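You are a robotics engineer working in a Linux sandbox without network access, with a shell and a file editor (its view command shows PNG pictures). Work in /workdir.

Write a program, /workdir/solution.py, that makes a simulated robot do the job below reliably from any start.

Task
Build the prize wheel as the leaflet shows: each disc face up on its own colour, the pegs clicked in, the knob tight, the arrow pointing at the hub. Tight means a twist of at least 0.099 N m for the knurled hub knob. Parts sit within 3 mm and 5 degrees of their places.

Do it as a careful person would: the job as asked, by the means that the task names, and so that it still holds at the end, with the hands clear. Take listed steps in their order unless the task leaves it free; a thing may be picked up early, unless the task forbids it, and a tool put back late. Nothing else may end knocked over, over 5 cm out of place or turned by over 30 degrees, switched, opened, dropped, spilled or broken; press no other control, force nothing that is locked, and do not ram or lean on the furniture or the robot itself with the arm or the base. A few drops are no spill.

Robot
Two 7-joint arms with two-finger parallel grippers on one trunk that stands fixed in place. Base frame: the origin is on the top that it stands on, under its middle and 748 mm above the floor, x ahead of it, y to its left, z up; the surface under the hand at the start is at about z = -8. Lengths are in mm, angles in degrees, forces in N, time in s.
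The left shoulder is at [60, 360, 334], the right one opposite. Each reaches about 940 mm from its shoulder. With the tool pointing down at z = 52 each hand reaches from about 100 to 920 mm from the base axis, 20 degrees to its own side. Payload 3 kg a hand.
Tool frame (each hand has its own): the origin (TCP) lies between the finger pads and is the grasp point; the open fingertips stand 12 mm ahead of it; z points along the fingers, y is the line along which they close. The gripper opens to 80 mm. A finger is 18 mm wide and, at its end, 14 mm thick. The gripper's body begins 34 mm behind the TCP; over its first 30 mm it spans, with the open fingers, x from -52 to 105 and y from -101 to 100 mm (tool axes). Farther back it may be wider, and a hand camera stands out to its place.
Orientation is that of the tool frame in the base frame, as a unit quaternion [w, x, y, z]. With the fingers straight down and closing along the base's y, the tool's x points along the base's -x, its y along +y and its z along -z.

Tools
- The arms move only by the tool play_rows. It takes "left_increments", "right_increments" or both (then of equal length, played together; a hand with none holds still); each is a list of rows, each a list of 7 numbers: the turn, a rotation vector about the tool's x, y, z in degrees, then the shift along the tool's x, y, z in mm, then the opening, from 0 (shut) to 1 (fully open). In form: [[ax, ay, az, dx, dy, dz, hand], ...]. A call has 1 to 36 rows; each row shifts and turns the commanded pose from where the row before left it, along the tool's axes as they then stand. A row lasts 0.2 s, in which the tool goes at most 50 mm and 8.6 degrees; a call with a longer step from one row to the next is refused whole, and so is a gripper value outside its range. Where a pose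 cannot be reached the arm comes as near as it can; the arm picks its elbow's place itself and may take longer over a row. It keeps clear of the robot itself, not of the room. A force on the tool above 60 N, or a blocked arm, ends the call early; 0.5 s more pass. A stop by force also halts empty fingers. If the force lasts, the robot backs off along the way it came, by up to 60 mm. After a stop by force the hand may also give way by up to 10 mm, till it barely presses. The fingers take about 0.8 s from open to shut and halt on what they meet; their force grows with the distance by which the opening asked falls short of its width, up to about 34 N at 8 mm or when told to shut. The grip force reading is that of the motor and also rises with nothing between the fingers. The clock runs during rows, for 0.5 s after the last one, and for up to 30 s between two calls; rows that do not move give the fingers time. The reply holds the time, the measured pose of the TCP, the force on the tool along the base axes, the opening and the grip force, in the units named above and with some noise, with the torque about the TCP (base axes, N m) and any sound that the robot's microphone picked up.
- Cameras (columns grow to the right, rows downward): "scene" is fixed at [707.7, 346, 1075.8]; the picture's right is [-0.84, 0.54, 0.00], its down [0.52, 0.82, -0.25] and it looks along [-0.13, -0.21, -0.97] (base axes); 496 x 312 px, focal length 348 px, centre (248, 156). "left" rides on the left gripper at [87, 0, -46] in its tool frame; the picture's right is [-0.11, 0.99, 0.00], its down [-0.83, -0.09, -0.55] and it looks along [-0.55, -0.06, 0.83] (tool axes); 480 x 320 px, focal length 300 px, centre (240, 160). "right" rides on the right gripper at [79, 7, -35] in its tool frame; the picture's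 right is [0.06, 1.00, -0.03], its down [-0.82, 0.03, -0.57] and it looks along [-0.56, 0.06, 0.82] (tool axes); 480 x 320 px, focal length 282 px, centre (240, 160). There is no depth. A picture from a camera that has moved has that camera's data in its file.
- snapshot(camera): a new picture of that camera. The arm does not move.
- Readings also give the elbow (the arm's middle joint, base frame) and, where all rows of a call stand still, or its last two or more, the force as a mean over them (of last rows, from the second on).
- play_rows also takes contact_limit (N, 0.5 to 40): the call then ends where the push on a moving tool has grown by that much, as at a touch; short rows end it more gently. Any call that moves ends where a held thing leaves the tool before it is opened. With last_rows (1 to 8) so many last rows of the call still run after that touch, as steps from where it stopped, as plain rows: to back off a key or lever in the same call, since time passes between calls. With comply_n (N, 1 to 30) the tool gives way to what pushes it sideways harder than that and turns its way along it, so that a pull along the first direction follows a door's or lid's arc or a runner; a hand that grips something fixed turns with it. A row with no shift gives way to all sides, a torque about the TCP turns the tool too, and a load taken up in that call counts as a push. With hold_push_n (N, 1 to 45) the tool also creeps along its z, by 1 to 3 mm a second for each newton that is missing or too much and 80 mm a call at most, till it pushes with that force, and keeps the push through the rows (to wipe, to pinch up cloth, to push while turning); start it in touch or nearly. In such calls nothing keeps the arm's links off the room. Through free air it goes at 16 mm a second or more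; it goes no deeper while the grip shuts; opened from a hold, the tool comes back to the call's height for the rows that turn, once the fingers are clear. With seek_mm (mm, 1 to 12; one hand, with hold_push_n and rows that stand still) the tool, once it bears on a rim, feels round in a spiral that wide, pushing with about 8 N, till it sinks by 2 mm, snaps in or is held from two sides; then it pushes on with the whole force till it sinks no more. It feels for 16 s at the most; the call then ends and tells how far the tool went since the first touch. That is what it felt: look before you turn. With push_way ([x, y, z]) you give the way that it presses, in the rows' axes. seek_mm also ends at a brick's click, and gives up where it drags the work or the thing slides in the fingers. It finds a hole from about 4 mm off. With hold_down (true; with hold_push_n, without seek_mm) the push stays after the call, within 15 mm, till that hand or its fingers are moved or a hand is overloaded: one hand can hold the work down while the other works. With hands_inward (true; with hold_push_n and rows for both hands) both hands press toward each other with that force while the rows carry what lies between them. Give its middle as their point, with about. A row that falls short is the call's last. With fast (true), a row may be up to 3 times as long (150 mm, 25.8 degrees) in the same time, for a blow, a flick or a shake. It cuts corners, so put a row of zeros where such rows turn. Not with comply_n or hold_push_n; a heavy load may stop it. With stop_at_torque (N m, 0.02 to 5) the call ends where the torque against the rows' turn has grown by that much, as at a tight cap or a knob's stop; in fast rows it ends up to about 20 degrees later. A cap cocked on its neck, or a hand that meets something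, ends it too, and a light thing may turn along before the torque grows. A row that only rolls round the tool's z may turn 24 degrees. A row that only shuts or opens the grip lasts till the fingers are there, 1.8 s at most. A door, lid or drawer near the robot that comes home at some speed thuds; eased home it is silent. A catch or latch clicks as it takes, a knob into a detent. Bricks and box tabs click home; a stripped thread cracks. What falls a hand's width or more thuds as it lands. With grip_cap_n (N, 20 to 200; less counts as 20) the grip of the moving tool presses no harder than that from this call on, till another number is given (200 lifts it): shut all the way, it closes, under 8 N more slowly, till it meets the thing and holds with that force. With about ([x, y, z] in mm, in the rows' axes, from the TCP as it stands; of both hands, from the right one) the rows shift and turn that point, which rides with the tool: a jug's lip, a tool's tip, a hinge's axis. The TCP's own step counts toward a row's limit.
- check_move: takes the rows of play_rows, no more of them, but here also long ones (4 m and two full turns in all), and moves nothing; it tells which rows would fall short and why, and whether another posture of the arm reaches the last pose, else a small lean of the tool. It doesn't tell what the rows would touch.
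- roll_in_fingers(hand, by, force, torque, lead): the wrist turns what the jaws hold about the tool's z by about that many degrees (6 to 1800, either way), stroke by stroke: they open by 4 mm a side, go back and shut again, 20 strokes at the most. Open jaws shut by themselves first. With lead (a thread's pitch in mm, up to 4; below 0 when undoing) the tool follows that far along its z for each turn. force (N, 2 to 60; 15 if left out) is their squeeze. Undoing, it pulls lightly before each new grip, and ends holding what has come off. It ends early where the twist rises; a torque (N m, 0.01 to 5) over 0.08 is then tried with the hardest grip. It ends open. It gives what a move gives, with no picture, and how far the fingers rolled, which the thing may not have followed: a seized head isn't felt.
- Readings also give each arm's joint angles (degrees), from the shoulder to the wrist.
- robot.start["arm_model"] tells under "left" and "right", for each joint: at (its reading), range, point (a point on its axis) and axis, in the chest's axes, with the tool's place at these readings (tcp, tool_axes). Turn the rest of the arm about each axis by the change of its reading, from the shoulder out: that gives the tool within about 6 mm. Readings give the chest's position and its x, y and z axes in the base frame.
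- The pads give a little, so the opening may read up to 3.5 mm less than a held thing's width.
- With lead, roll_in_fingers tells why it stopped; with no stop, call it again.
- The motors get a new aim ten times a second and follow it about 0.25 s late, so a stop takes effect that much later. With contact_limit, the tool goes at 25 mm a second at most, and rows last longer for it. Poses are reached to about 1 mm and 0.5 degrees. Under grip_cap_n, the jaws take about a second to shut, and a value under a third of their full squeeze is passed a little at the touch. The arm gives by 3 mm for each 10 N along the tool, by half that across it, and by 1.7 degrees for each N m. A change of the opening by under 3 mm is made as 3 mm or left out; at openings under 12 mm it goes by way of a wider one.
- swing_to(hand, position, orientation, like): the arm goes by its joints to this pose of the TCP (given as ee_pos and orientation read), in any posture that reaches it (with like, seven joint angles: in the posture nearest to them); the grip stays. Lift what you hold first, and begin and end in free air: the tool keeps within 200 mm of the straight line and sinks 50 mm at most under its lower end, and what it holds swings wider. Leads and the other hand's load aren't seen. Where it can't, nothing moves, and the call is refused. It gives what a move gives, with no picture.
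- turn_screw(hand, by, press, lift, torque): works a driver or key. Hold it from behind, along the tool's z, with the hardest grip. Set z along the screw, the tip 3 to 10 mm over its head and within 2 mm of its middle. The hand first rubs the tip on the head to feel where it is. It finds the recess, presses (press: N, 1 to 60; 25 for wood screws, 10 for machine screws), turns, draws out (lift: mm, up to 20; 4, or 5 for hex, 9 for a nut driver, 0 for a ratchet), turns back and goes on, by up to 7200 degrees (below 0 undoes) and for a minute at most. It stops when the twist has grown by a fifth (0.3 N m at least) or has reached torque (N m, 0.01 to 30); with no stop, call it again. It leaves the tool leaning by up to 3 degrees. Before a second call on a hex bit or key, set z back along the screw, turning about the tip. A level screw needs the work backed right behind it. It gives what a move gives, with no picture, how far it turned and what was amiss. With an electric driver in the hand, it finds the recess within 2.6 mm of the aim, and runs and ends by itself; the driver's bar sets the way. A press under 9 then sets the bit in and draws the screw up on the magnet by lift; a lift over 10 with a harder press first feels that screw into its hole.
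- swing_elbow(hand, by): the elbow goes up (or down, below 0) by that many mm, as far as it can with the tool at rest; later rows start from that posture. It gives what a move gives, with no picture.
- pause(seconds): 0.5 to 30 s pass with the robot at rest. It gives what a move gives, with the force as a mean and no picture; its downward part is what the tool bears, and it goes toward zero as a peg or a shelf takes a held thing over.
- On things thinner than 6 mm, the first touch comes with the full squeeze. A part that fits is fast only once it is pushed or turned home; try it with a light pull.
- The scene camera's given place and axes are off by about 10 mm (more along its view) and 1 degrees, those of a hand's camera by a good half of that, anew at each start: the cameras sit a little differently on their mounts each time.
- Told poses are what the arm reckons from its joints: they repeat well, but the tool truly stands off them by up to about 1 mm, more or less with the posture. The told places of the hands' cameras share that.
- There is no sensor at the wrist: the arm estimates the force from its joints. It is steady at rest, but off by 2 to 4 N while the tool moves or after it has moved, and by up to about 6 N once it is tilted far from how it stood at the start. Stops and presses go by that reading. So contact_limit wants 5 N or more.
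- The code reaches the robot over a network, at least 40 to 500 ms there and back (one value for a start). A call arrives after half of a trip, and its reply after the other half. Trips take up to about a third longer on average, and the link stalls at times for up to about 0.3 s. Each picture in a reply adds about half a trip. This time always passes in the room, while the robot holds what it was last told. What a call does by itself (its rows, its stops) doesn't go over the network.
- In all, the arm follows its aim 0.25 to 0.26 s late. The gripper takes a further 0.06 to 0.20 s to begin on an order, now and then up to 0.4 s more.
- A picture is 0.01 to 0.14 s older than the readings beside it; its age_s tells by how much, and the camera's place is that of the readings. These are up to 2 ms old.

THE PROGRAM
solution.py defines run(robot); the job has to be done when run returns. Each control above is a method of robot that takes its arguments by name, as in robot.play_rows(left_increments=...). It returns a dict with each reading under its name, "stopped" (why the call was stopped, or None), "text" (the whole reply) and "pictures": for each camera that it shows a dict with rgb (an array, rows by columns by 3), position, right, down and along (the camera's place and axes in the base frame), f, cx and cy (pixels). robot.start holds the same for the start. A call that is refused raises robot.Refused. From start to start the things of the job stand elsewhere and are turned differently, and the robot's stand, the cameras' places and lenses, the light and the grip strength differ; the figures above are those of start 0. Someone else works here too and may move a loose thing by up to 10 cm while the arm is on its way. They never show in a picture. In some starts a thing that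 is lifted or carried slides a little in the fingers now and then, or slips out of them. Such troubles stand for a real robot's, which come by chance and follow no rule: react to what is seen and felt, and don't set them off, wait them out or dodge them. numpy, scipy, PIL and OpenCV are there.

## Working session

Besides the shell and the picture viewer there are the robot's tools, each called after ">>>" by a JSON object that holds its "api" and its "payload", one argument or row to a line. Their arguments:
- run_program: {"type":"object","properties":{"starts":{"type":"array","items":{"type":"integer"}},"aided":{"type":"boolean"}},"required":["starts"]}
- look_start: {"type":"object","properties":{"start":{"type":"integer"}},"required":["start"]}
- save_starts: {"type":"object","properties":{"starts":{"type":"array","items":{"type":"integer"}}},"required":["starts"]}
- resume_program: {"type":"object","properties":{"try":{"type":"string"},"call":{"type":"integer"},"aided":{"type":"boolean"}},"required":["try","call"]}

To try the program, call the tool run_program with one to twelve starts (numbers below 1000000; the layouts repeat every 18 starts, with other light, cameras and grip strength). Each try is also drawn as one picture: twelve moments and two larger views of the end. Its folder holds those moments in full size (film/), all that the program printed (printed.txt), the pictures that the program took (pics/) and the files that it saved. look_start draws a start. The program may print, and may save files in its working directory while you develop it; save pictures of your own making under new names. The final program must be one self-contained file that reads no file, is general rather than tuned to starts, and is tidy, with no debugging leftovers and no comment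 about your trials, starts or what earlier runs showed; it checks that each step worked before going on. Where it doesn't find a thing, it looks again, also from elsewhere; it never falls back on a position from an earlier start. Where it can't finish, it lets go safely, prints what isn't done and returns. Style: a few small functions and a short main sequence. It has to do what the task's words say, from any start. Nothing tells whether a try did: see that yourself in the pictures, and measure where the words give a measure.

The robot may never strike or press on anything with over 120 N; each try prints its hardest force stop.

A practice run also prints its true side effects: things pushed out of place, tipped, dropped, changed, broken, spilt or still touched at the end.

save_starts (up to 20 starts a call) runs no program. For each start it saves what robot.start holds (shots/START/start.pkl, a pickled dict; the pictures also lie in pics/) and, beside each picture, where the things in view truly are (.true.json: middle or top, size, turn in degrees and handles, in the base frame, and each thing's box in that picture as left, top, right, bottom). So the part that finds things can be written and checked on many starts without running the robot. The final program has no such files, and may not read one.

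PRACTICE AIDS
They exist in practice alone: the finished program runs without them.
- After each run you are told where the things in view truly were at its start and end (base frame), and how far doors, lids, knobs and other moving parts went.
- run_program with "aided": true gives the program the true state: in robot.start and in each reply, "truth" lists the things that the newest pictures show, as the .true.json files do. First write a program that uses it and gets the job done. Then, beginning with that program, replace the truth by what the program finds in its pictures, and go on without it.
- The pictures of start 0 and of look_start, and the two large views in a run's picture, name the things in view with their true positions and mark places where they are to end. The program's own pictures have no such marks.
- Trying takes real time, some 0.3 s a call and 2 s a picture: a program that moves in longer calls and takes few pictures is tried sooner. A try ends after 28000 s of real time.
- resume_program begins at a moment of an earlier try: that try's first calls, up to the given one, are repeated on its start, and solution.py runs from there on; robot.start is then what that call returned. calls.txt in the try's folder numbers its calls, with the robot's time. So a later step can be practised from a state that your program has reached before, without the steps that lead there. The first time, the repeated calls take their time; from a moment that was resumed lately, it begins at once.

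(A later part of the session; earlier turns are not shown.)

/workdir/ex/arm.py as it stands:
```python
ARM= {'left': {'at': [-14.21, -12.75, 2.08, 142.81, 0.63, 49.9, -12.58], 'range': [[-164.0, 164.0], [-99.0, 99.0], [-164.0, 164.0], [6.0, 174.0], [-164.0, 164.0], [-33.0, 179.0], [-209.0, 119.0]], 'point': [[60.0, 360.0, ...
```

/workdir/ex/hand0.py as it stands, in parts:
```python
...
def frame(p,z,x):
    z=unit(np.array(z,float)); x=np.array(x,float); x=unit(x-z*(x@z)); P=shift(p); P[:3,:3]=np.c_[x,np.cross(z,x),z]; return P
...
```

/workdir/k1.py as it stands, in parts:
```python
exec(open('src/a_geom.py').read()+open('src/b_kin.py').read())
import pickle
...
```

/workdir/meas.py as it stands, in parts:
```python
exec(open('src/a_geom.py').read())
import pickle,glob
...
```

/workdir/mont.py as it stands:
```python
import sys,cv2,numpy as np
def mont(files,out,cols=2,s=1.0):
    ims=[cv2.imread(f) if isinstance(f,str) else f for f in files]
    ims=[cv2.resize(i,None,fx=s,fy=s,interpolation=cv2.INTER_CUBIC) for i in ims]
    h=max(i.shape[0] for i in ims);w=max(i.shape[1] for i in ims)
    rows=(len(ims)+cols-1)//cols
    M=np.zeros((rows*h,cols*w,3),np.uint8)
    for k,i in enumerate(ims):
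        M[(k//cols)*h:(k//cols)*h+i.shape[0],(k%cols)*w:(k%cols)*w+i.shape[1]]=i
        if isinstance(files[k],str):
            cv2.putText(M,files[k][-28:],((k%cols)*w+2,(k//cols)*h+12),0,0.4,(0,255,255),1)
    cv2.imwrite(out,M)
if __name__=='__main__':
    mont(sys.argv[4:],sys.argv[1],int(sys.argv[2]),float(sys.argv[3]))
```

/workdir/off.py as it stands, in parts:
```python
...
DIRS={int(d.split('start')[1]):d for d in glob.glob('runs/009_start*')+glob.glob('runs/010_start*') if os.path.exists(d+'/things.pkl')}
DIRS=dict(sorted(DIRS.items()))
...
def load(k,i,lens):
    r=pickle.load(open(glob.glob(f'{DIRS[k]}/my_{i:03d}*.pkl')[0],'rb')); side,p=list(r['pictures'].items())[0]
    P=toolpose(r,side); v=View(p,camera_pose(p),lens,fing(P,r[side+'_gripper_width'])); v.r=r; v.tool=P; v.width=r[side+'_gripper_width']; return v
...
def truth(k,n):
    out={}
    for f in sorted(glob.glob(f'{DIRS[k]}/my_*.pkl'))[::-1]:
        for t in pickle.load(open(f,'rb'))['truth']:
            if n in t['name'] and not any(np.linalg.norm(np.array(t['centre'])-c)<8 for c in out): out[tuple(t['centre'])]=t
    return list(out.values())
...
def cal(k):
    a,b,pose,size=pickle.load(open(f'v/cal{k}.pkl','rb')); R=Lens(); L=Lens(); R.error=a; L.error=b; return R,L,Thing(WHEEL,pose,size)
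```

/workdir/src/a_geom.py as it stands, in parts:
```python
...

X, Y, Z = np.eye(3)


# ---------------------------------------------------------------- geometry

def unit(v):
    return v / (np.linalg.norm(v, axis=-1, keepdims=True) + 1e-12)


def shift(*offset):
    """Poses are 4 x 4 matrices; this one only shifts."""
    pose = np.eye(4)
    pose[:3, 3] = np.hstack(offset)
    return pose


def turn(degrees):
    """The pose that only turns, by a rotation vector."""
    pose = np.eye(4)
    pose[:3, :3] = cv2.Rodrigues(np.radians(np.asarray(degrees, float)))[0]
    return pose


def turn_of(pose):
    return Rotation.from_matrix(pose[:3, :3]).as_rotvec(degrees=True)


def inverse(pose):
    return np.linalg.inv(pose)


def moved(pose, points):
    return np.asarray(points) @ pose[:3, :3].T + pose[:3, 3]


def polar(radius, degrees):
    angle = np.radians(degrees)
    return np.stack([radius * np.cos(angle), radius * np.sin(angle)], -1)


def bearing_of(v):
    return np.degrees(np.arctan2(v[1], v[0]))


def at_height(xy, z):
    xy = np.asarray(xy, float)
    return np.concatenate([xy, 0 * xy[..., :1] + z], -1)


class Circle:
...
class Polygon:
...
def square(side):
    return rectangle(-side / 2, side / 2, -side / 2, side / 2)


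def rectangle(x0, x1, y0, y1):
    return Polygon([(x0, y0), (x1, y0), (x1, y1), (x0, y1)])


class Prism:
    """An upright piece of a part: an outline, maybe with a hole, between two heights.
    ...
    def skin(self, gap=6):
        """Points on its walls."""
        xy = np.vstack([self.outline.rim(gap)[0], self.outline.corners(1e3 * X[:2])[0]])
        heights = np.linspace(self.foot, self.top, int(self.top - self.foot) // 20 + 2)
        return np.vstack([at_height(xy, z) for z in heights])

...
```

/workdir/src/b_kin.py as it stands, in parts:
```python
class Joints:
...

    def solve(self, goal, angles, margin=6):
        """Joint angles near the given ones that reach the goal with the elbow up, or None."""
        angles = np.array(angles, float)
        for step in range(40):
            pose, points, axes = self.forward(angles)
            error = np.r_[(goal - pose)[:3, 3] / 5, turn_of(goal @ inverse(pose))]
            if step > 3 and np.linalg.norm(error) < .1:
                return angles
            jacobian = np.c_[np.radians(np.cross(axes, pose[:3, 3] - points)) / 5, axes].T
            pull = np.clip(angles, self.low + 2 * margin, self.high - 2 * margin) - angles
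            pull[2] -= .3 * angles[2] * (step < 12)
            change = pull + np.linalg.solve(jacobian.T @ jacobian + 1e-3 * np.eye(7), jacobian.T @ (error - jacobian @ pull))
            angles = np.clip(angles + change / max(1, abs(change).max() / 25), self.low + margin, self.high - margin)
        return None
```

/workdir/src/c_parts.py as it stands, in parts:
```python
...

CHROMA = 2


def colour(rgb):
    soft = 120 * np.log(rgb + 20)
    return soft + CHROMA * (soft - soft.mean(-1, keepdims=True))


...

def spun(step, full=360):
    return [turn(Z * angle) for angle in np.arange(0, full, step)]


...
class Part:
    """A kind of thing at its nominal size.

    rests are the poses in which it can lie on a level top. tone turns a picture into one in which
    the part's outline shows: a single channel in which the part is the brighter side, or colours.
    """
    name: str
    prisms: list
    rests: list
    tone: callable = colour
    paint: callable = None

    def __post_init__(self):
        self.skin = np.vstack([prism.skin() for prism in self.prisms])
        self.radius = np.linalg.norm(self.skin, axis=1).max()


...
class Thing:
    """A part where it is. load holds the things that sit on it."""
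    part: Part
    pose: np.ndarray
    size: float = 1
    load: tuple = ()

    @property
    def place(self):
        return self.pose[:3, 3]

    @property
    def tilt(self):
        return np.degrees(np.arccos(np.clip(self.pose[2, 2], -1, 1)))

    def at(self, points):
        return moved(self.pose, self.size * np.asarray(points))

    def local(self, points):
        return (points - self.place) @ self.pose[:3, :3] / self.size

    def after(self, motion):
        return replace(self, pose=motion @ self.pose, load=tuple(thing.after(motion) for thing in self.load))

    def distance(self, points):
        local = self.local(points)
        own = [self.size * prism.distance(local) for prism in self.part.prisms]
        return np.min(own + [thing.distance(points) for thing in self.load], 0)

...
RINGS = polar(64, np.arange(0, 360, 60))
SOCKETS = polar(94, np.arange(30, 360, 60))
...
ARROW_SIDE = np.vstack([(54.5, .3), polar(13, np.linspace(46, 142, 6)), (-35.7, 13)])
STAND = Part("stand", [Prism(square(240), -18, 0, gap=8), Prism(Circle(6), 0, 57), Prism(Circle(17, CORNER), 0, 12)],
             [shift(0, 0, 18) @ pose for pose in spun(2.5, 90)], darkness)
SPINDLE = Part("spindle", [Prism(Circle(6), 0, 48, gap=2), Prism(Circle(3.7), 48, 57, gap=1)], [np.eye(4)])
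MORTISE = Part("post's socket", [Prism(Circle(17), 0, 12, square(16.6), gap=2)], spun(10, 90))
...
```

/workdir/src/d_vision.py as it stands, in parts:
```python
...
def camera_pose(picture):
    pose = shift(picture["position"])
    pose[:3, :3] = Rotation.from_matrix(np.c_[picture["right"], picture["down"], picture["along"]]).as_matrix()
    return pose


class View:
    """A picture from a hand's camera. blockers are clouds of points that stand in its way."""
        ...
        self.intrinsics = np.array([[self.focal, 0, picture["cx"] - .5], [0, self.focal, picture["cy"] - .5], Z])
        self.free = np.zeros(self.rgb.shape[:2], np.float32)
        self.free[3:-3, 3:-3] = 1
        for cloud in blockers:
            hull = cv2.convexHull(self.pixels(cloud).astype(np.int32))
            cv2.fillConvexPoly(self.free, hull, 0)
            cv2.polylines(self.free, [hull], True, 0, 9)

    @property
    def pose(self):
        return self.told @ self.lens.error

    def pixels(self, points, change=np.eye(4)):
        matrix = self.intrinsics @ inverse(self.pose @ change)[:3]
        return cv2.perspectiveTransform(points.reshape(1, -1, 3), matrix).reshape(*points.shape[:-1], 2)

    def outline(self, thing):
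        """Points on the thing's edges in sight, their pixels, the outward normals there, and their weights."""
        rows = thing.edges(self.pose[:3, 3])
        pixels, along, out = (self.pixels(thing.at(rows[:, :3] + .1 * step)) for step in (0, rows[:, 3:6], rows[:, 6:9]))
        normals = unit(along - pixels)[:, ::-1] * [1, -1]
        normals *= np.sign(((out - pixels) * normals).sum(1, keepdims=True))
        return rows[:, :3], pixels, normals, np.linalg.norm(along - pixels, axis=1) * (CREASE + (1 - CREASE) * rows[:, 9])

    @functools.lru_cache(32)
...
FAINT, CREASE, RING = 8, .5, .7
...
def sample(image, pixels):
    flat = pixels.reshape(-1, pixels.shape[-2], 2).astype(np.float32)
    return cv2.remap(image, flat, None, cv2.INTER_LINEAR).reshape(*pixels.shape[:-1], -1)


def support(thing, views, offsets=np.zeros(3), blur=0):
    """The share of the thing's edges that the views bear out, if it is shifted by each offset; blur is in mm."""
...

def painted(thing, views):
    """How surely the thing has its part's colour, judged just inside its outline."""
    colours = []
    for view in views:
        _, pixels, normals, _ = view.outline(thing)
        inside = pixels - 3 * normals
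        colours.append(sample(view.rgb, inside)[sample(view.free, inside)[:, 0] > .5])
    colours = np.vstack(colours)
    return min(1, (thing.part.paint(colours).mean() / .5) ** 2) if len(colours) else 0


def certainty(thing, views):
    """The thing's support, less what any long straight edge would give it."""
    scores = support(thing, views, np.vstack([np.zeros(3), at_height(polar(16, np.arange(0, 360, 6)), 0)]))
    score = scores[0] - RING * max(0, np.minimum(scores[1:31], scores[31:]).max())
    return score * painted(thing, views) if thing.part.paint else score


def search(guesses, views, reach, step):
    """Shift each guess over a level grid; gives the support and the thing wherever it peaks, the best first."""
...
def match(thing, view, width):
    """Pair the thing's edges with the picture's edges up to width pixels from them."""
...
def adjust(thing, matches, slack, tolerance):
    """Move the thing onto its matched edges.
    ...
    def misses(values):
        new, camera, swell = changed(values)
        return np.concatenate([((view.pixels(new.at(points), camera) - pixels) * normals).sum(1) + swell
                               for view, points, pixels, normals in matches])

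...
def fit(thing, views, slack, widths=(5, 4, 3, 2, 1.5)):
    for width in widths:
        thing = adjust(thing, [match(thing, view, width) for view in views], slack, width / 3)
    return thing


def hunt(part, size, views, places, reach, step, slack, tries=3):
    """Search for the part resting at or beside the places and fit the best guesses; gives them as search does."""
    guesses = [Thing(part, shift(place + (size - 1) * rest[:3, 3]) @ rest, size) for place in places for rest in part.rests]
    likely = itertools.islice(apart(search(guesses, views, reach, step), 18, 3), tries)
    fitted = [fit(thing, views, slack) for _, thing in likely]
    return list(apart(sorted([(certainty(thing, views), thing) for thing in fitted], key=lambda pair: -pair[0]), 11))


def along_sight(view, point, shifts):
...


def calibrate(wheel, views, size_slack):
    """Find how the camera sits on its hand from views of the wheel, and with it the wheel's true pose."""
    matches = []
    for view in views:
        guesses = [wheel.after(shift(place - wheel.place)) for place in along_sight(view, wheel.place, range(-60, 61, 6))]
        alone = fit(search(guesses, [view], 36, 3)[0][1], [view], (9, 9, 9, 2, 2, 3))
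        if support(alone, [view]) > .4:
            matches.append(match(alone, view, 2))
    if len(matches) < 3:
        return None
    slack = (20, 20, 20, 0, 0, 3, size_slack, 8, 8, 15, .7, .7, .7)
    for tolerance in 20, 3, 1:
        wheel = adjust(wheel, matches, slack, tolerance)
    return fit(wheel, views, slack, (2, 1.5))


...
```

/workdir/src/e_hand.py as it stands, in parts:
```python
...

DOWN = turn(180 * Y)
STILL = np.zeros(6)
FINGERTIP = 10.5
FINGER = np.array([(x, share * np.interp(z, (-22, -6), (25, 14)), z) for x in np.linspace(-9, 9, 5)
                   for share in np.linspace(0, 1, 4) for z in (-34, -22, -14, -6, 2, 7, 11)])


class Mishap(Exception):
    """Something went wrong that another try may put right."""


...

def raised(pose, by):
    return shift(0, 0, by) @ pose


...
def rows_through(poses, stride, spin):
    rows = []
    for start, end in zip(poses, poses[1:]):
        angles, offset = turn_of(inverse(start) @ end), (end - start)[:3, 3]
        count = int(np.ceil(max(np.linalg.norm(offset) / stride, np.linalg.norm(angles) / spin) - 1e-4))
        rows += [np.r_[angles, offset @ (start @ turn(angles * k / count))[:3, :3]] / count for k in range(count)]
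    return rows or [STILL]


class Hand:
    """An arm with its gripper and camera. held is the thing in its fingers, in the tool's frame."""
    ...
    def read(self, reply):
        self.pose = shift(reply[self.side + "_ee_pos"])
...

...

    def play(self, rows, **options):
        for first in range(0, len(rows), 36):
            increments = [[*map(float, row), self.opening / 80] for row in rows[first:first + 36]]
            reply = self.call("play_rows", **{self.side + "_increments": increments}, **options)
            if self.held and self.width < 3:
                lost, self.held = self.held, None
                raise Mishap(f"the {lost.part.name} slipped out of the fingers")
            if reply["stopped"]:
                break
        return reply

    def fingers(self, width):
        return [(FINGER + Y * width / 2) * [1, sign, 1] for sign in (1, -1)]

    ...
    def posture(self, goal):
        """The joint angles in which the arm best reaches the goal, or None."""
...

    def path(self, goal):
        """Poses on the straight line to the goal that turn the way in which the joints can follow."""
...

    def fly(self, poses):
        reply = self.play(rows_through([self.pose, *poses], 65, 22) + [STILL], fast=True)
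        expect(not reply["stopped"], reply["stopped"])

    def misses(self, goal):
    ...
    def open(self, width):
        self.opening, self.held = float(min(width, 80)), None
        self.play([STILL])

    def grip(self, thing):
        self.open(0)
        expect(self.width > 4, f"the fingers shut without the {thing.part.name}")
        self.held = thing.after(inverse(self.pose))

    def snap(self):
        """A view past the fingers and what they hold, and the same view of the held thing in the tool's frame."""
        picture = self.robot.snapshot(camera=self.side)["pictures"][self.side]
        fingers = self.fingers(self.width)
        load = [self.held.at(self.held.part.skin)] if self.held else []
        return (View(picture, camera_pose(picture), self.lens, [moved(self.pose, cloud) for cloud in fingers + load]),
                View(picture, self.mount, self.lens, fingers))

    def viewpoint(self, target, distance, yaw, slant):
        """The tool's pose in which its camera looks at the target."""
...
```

```bash
cd /workdir; python3 - <<'EOF'
s=open('src/e_hand.py').read()
s=s.replace('''    def fly(self, poses):
        reply = self.play(rows_through([self.pose, *poses], 65, 22) + [STILL], fast=True)
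        expect(not reply["stopped"], reply["stopped"])
''','''    def fly(self, path, height):
        """Rise to the height, follow the path no lower than that, and come down to its end."""
        above = [raised(pose, max(0, height - pose[2, 3])) for pose in path]
        legs = [path[0], above[0]], above, [above[-1], path[-1]]
        reply = self.play([row for leg in legs for row in rows_through(leg, 65, 22) + [STILL]] + [STILL], fast=True)
        expect(not reply["stopped"], reply["stopped"])
''')
s=s.replace("    return rows or [STILL]\n","    return rows\n")
s=s.replace('''    def play(self, rows, **options):
''','''    def play(self, rows=(), **options):
        rows = rows or [STILL]
''')
s=s.replace("        self.play([STILL])\n","        self.play()\n")
s=s.replace('''DOWN = turn(180 * Y)
STILL''','''STILL''')
s=s.replace('''        self.held = thing.after(inverse(self.pose))
''','''        self.held = thing.after(inverse(self.pose))
        self.held.pose[1, 3] = 0
''')
open('src/e_hand.py','w').write(s)

s=open('src/c_parts.py').read()
s=s.replace('''CHROMA = 2


def colour(rgb):
    soft = 120 * np.log(rgb + 20)
    return soft + CHROMA * (soft - soft.mean(-1, keepdims=True))
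''','''DOWN = turn(180 * Y)


def colour(rgb):
    soft = 120 * np.log(rgb + 20)
    return 3 * soft - 2 * soft.mean(-1, keepdims=True)
''')
s=s.replace('''def spun(step, full=360):
    return [turn(Z * angle) for angle in np.arange(0, full, step)]
''','''def redness(rgb):
    return 150 * (rgb[..., :1] - rgb[..., 1:2]) / (rgb[..., :1] + rgb[..., 1:2] + 15)


def spun(step, full=360):
    return [turn(Z * angle) for angle in np.arange(0, full, step)]


def from_above(height, step=15):
    return [pose @ shift(0, 0, height) @ DOWN for pose in spun(step)]
''')
s=s.replace('''    the part's outline shows: a single channel in which the part is the brighter side, or colours.
    """
    name: str
    prisms: list
    rests: list
    tone: callable = colour
    paint: callable = None
''','''    the part's outline shows: a single channel in which the part is the brighter side, or colours.
    sure is the certainty from which a find counts. grips are the tool's poses that take it, across width.
    """
    name: str
    prisms: list
    rests: list = (np.eye(4),)
    tone: callable = colour
    sure: float = .2
    grips: list = ()
    width: float = 0
''')
s=s.replace('''    def local(self, points):''','''    def frame(self, pose):
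        return self.pose @ shift((self.size - 1) * pose[:3, 3]) @ pose

    def fitting(self, part, pose):
        """A thing that sits on this one at the given pose."""
        return Thing(part, self.frame(pose), self.size)

    def local(self, points):''')
s=s[:s.index('SPINDLE = Part')]+'''SPINDLE = Part("spindle", [Prism(Circle(6), 0, 48, gap=2), Prism(Circle(3.7), 48, 57, gap=1)])
MORTISE = Part("post's socket", [Prism(Circle(17), 0, 12, square(16.6), gap=2)], spun(10, 90))
BOARD = Part("board", [Prism(rectangle(-160, 160, -120, 120), 0, 12, gap=10)], spun(2, 180), sure=.1)
HOLDER = Part("peg holder", [Prism(Circle(8.5), 0, 8.6, Circle(3.5), gap=2)])
WHEEL = Part("wheel", [Prism(Circle(105), -8, 0), Prism(Circle(17), 0, 28)]
             + [Prism(Circle(25.7, xy), 0, 4, Circle(22.7, xy), gap=7) for xy in RINGS]
             + [Prism(Circle(7.2, xy), 0, 8.4) for xy in SOCKETS],
             [shift(0, 0, 8) @ pose for pose in spun(5, 60)], whiteness, .3, from_above(20), 34)
SOCKET = Part("peg's socket", [Prism(Circle(7.2), 0, 8.4, Circle(3.4), gap=1.5)])
BEARING = Part("bearing", [Prism(Circle(27), 0, 12, Circle(6.4), gap=3)], sure=.3, grips=from_above(15), width=54)
KNOB = Part("knob", [Prism(Circle(15.7), 0, 14, gap=2), Prism(Circle(12.6), 14, 17)], tone=brassiness,
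            grips=from_above(14.5), width=31.4)
DISC = Part("disc", [Prism(Circle(21.8), 0, 14.5, gap=3)], sure=.3, grips=from_above(17.5), width=43.6)
PEG = Part("peg", [Prism(Circle(6), -9, 16, gap=1.6), Prism(Circle(2.5), -16.6, -9, gap=1.2)],
           [shift(0, 0, 17)] + [shift(0, 0, 6) @ pose @ turn(90 * Y) for pose in spun(15)], grips=from_above(13), width=12)
POST = Part("post", [Prism(square(16), 0, 60, gap=4), Prism(square(10), 60, 74, gap=2.5)], spun(10, 90),
            sure=.12, grips=from_above(52, 90), width=16)
ARROW = Part("arrow", [Prism(Polygon(np.vstack([ARROW_SIDE, ARROW_SIDE[::-1] * [1, -1]])), 0, 12, square(10.5), gap=3.5)],
             spun(10), redness, grips=from_above(14, 180), width=26)
'''
open('src/c_parts.py','w').write(s)

s=open('src/d_vision.py').read()
a=s.index('def painted'); b=s.index('def certainty')
s=s[:a]+s[b:]
s=s.replace('''    score = scores[0] - RING * max(0, np.minimum(scores[1:31], scores[31:]).max())
    return score * painted(thing, views) if thing.part.paint else score
''','''    return scores[0] - RING * max(0, np.minimum(scores[1:31], scores[31:]).max())
''')
s=s[:s.index('def calibrate')]+'''def calibrate(wheel, views, height_slack, size_slack):
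    """Find how the camera sits on its hand from views of the wheel, and with it the wheel's true pose."""
    matches = []
    for view in views:
        guesses = [wheel.after(shift(place - wheel.place)) for place in along_sight(view, wheel.place, range(-60, 61, 6))]
        for _, guess in search(guesses, [view], 36, 3)[:1]:
            alone = fit(guess, [view], (9, 9, 9, 2, 2, 3))
            matches += [match(alone, view, 2)] * bool(support(alone, [view]) > .4)
    expect(len(matches) >= 3, "the wheel is not seen well")
    slack = (20, 20, height_slack, 0, 0, 3, size_slack, 8, 8, 15, .7, .7, .7)
    for tolerance in 20, 3, 1:
        wheel = adjust(wheel, matches, slack, tolerance)
    return fit(wheel, views, slack, (2, 1.5))


def hue_at(points, views):
    """The hue there, in linear light so that glare leaves it alone."""
    colours = np.vstack([sample(view.rgb, view.pixels(points))[sample(view.free, view.pixels(points))[:, 0] > .5]
                         for view in views]) ** 2.2
    return bearing_of(np.median(unit(colours @ polar(1, np.array([0, 120, 240]))), 0)) if len(colours) else np.nan
'''
open('src/d_vision.py','w').write(s)

s=open('src/a_geom.py').read()
s=s.replace('''X, Y, Z = np.eye(3)
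''','''X, Y, Z = np.eye(3)


class Mishap(Exception):
    """Something went wrong that another try may put right."""


def expect(condition, otherwise):
    if not condition:
        raise Mishap(otherwise)
''')
s=s.replace('''def at_height''','''def wrapped(degrees):
    return (degrees + 180) % 360 - 180


def at_height''')
open('src/a_geom.py','w').write(s)
s=open('src/e_hand.py').read()
a=s.index('class Mishap'); b=s.index('def raised')
open('src/e_hand.py','w').write(s[:a]+s[b:])
EOF
cat > t9.py <<'EOF'
from off import *
from scipy.optimize import linear_sum_assignment
N='red yellow green orange blue purple'.split()
for k in DIRS:
    R,L,w=cal(k); t=truth(k,'six')[0]; w.pose=shift(w.place)@turn(Z*t['yaw']); s=w.size; table=w.place[2]-20*s
    cv=[load(k,i,L) for i in (8,9,10,11)]
    hues=np.array([hue_at(w.at(at_height(r+polar(12,np.arange(0,360,20)),0)),cv) for r in RINGS])
    vs=[load(k,i,L) for i in (12,13,14,15)]; t0=time.time()
    places=[np.array([x,y,z]) for x in(300,420,540,660) for y in range(200,570,120) for z in(table,table+12*s)]
    discs=hunt(DISC,s,vs,places,64,4,(3,3,3,10,10,8),24); t1=time.time()
    dh=np.array([hue_at(d.at(at_height(polar(19,np.arange(0,360,10)),14.5)),vs) for sc,d in discs[:6]])
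    a,b=linear_sum_assignment(wrapped(hues[:,None]-dh)**2)
    ok=[int(np.linalg.norm(discs[j][1].place[:2]-truth(k,n+' pr')[0]['centre'][:2])) if truth(k,n+' pr') else -1 for n,j in zip(N,b)]
    f=hunt(ARROW,s,vs,[p for p in places if p[2]==table],64,7,(3,3,9,0,0,8),6); t2=time.time()
    print(k,'%.1f %.1f'%(t1-t0,t2-t1),hues.round(),dh[b].round(),ok,'%.2f/%.2f'%(discs[5][0],discs[6][0] if len(discs)>6 else 0),'arrow %.2f/%.2f'%(f[0][0],f[1][0] if len(f)>1 else 0),(f[0][1].at([9.5,0,6])-truth(k,'arrow')[0]['centre']).round(1))
EOF
python3 t9.py 2>&1 | tail -15
```

```text
1 0.8 2.7 [   1.   24.  118.    8. -128.  -52.] [   1.   23.  109.    7. -113.  -56.] [3, 2, 2, 3, 1, 1] 0.56/0.16 arrow 0.49/0.16 [-0.9  1.  -1.6]
2 0.9 2.8 [   1.   20.  107.    6. -130.  -38.] [   1.   19.  106.    6. -128.  -31.] [5, 1, 0, 4, 0, 1] 0.46/0.13 arrow 0.49/0.19 [-1.1  1.8 -0.3]
3 0.8 2.8 [   2.   29.  120.    9. -130.  -52.] [   1.   26.  115.    8. -118.  -64.] [2, 2, 1, 2, 0, 0] 0.57/0.34 arrow 0.54/0.25 [ 0.  -0.2 -0.7]
4 1.1 3.3 [   1.   26.  117.    7. -131.  -61.] [   2.   27.  116.    9. -130.  -48.] [3, 1, 2, 3, 4, 2] 0.43/0.36 arrow 0.44/0.17 [-1.1  0.6 -4.2]
6 1.1 3.5 [   1.   25.  116.    8. -133.  -44.] [   1.   20.   84.    6. -134.  -23.] [5, 3, 0, 6, 2, 1] 0.50/0.19 arrow 0.49/0.16 [-0.5  0.7 -2.1]
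7 1.0 3.5 [   1.   22.  112.    6. -143.  -41.] [   2.   28.  113.    8. -141.  -32.] [1, 0, 1, 3, 0, 0] 0.58/0.17 arrow 0.51/0.12 [-0.3  0.4  0.1]
9 1.3 4.1 [  -0.   17.  113.    4. -141.  -45.] [   1.   20.  107.    6. -136.  -35.] [0, 1, 2, 3, 2, 1] 0.57/0.14 arrow 0.39/0.14 [-0.2 -0.8  4. ]
10 1.3 3.3 [   2.   28.  118.    8. -134.  -38.] [   1.   24.  112.    8. -127.  -24.] [1, 3, 1, 1, 4, 1] 0.50/0.14 arrow 0.49/0.12 [ 0.  -0.5 -1.3]
11 1.1 3.6 [   1.   28.  112.    8. -132.  -63.] [   5.   32.  104.    8. -133.  -61.] [1, 5, 0, 9, 2, 1] 0.41/0.11 arrow 0.48/0.21 [-1.5 -4.1  5.6]
12 1.1 3.7 [   1.   23.  115.    7. -130.  -42.] [   1.   20.  113.    6. -130.  -45.] [3, 3, 2, 3, 1, 3] 0.56/0.19 arrow 0.51/0.19 [-0.8  0.4 -3.3]
13 1.2 3.7 [   2.   27.  117.    8. -132.  -49.] [   1.   25.  105.    8. -133.  -39.] [3, 1, 3, 0, 2, 1] 0.56/0.39 arrow 0.46/0.17 [ 1.1 -0.3 -0.9]
14 1.1 3.7 [   1.   25.  116.    7. -131.  -33.] [   1.   23.  111.    8. -122.  -36.] [1, 3, 2, 4, 2, 2] 0.53/0.13 arrow 0.44/0.17 [ 0.  -0.8 -0.8]
16 1.1 4.7 [   1.   26.  118.    7. -129.  -50.] [   3.   24.  109.    8. -120.  -47.] [2, 1, 0, 2, 2, 1] 0.44/0.25 arrow 0.47/0.10 [-2.1  3.4 -4.3]
```

```bash
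cd /workdir; cat > src/f_bench.py <<'EOF'


# ---------------------------------------------------------------- the bench

FLAT, FREE = (3, 3, 0, 0, 0, 8), (3, 3, 3, 10, 10, 8)
FRONT_RIGHT = (630, -330), (610, -180), (630, -40)
BACK_RIGHT = (420, -330), (440, -170), (450, 0)
FRONT_LEFT = (640, 180), (600, 310), (640, 450)
BACK_LEFT = (430, 220), (370, 350), (420, 470)


def leaflet_top(points):
    """The leaflet stands just in front of the trunk, under a roof of this height."""
    return np.where(abs(points[:, 1] - 50) < 270, np.interp(points[:, 0], (170, 330), (260, -30)), -30)


def tipped(thing, angle, direction):
    middle = thing.at(thing.part.skin.mean(0))
    return thing.after(shift(middle) @ turn(at_height(polar(angle, direction), 0)) @ shift(-middle))


class Bench:
    """The hands and what is known of the things: fixtures by their names, and the parts that still lie about."""

    def __init__(self, robot):
        self.hands = self.left, self.right = Hand(robot, "left"), Hand(robot, "right")
        self.size, self.table = 1, 0
        self.fixed, self.loose = {}, []
        self.busy, self.doubt, self.hues = self.right, None, None

    def other(self, hand):
        return self.left if hand is self.right else self.right

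    def hand_at(self, place):
        return self.left if place[1] > 60 and self.hues is not None else self.right

    def things(self):
        return [*self.fixed.values(), *self.loose]

    def gaps(self, points):
        """How far each point is from the nearest thing."""
        gaps = points[:, 2] - np.maximum(self.table, leaflet_top(points))
        for thing in self.things():
            near = np.linalg.norm(points - thing.place, axis=1) < thing.part.radius + 30
            if near.any():
                gaps[near] = np.minimum(gaps[near], thing.distance(points[near]))
        return gaps

    def crowding(self, hand, pose):
        """By how many millimetres the hand would lack room."""
        fingers, body = (self.gaps(moved(pose, cloud)) for cloud in (np.vstack(hand.fingers(hand.span)), hand.body()))
        return max(0, 2 - fingers.min()) + max(0, 10 - body.min()) + np.exp(-fingers / 5).mean() + np.exp(-body / 20).max()

    def choose(self, hand, poses, costs=0):
        """The index of the pose that is in reach, has the most room and takes the least turning."""
        turning = [np.linalg.norm(turn_of(inverse(hand.pose) @ pose)) + np.linalg.norm(turn_of(DOWN @ pose)) for pose in poses]
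        costs = np.array([self.crowding(hand, pose) for pose in poses]) + np.array(turning) / 1500 + costs
        for index in np.argsort(costs):
            if hand.posture(poses[index]) is not None:
                return index
        raise Mishap("a place is out of reach")

    def headroom(self, points):
        """How far the points stand above everything that is near them."""
        tops = np.maximum(self.table + 35, leaflet_top(points))
        for thing in self.things() + [piece for base in self.things() for piece in base.load]:
            for prism in thing.part.prisms:
                near = prism.outline.distance(thing.local(at_height(points[:, :2], thing.place[2]))[:, :2]) < 35
                near &= np.linalg.norm((points - thing.place)[:, :2], axis=1) < thing.part.radius + 35
                tops[near] = np.maximum(tops[near], thing.at(prism.skin())[:, 2].max())
        return (points[:, 2] - tops).min()

    def travel(self, hand, goal, alone=True):
        other = self.other(hand)
        if alone and other.sign * (other.pose - goal)[1, 3] < 380:
            self.park(other)
        path = hand.path(goal)
        cloud = np.vstack([*hand.fingers(hand.span), hand.body(), *hand.load()])
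        self.busy = hand
        hand.fly(path, 12 - self.headroom(np.vstack([moved(raised(pose, -pose[2, 3]), cloud) for pose in path])))

    def park(self, hand):
        pose = shift(480, hand.sign * 470 + 60, 240) @ DOWN
        if hand.misses(pose) > 20:
            self.travel(hand, pose, alone=False)

    def look(self, hand, target, distance, slant, yaw=0):
        """A view of the target, from as near to the given direction as the hand can get."""
        changes = list(itertools.product((0, 50, 100), range(-180, 180, 20)))
        poses = [hand.viewpoint(target, distance + farther, yaw + aside, slant) for farther, aside in changes]
        self.travel(hand, poses[self.choose(hand, poses, [(farther + abs(aside)) / 30 for farther, aside in changes])])
        return hand.snap()[0]

    def look_round(self, hand, target, distance=185):
        return [self.look(hand, target, distance, 38, yaw) for yaw in (-55, 55)]

    def levels(self, xy, reach):
        """The places at this spot on which a thing may rest: table, board, stand or wheel."""
        bases = [base for base in self.fixed.values() if base.part in (STAND, WHEEL)]
        tops = [base.place[2] for base in bases if base.distance(np.r_[xy, base.place[2]]) < reach]
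        return [np.r_[xy, z] for z in (self.table, self.table + 12 * self.size, *tops)]

    def scan(self, spots, parts):
        """Look down on the spots and note the parts that lie round them."""
        views = [self.look(self.hand_at(spot), (*spot, self.table), 275, 5) for spot in spots]
        low, high = np.min(spots, 0) - 90, np.max(spots, 0) + 90
        grid = itertools.product(*(np.linspace(a, b, int((b - a) / 88) + 2) for a, b in zip(low, high)))
        places = [place for xy in grid for place in self.levels(xy, 45)]
        for part in parts:
            self.loose = [thing for thing in self.loose
                          if thing.part is not part or (thing.place[:2] < low).any() or (thing.place[:2] > high).any()]
            step = max(2.5, min(part.radius, 2 * part.width) / 9) if part is not POST else 2.5
            for score, thing in hunt(part, self.size, views, places, 45, step, FLAT, 40):
                if score > .75 * part.sure and self.gaps(thing.at([part.skin.mean(0)]))[0] > 1:
                    self.loose.append(replace(thing, hue=disc_hue(thing, views), score=score))
        return views

    def find_board(self, name, views, guesses, reach):
        for _, guess in search(guesses, views, reach, 4)[:1]:
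            self.fixed[name] = fit(guess, views, (3, 3, 0, 0, 0, 2))

    def inspect(self, guess, views):
        """How the part truly lies, level or leaning, or None if it isn't there."""
        part = guess.part
        for score, level in hunt(part, self.size, views, self.levels(guess.place[:2], 0), 16, 2, FLAT, 6)[:1]:
            leaning = max((fit(tipped(level, 20, direction), views, FREE) for direction in range(0, 360, 45)),
                          key=lambda thing: support(thing, views))
            thing = leaning if support(leaning, views) > 1.1 * support(level, views) else level
            if certainty(thing, views) > part.sure:
                return replace(thing, hue=guess.hue, score=guess.score)
        return None

    def find(self, part, count=1):
        """Look until so many of the part are known; gives one of them, seen closely, and those views."""
        here = self.busy.pose[:2, 3] if self.doubt is None else self.doubt
        zones = sorted((FRONT_RIGHT, BACK_RIGHT, FRONT_LEFT, BACK_LEFT), key=lambda zone: -np.linalg.norm(zone[1] - here))
        if self.doubt is not None:
            self.doubt = None
            self.scan([np.clip(here, (400, -400), (660, 500)) + offset for offset in polar(45, np.array([0, 120, 240]))], [part])
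        while True:
            known = [thing for thing in self.loose if thing.part is part]
            if len(known) < count and zones:
                self.scan(zones.pop(), [part])
                continue
            expect(known, f"no {part.name} is to be seen")
            guess = max(known, key=lambda thing: thing.score)
            views = self.look_round(self.hand_at(guess.place), guess.at(part.skin.mean(0)))
            self.loose.remove(guess)
            thing = self.inspect(guess, views)
            if thing:
                return thing, views
EOF
python3 - <<'EOF'
s=open('src/e_hand.py').read()
s=s.replace('''    def fingers(self, width):''','''    @property
    def span(self):
        return self.width if self.held else self.opening

    def load(self):
        return [self.held.at(self.held.part.skin)] if self.held else []

    def fingers(self, width):''')
s=s.replace('''        load = [self.held.at(self.held.part.skin)] if self.held else []
        return (View(picture, camera_pose(picture), self.lens, [moved(self.pose, cloud) for cloud in fingers + load]),''','''        return (View(picture, camera_pose(picture), self.lens, [moved(self.pose, cloud) for cloud in fingers + self.load()]),''')
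open('src/e_hand.py','w').write(s)
s=open('src/c_parts.py').read()
s=s.replace('''    load: tuple = ()
''','''    load: tuple = ()
    hue: float = 0
    score: float = 0
''')
s=s.replace('''"""A part where it is. load holds the things that sit on it."""''','''"""A part where it is. load holds the things that sit on it; score tells how surely it was found."""''')
open('src/c_parts.py','w').write(s)
s=open('src/d_vision.py').read()
s+='''

def disc_hue(disc, views):
    return hue_at(disc.at(at_height(polar(19, np.arange(0, 360, 10)), 14.5)), views)


def field_hues(wheel, views):
    """The hues of the wheel's fields, from beside their rings."""
    spots = [np.vstack([polar(30, angle + np.arange(-15, 16, 5)), polar(95, angle + np.arange(-18, 19, 3))])
             for angle in range(0, 360, 60)]
    return np.array([hue_at(wheel.at(at_height(xy, 0)), views) for xy in spots])
'''
open('src/d_vision.py','w').write(s)
s=open('src/b_kin.py').read()
s=s.replace("def solve(self, goal, angles, margin=6):","def solve(self, goal, angles, margin=np.array([6, 6, 6, 6, 6, 6, 15])):")
open('src/b_kin.py','w').write(s)
EOF
python3 -c "
exec(open('ex/arm.py').read()); print(ARM['left']['range'],ARM['right']['range'])"; head -5 runs/012_start0/calls.txt | cut -c1-200
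```

```text
[[-164.0, 164.0], [-99.0, 99.0], [-164.0, 164.0], [6.0, 174.0], [-164.0, 164.0], [-33.0, 179.0], [-209.0, 119.0]] [[-164.0, 164.0], [-99.0, 99.0], [-164.0, 164.0], [6.0, 174.0], [-164.0, 164.0], [-33.0, 179.0], [-209.0, 119.0]]
1 3.0 s play_rows
2 4.4 s play_rows
3 6.3 s play_rows
4 7.7 s play_rows
5 9.0 s pause
```

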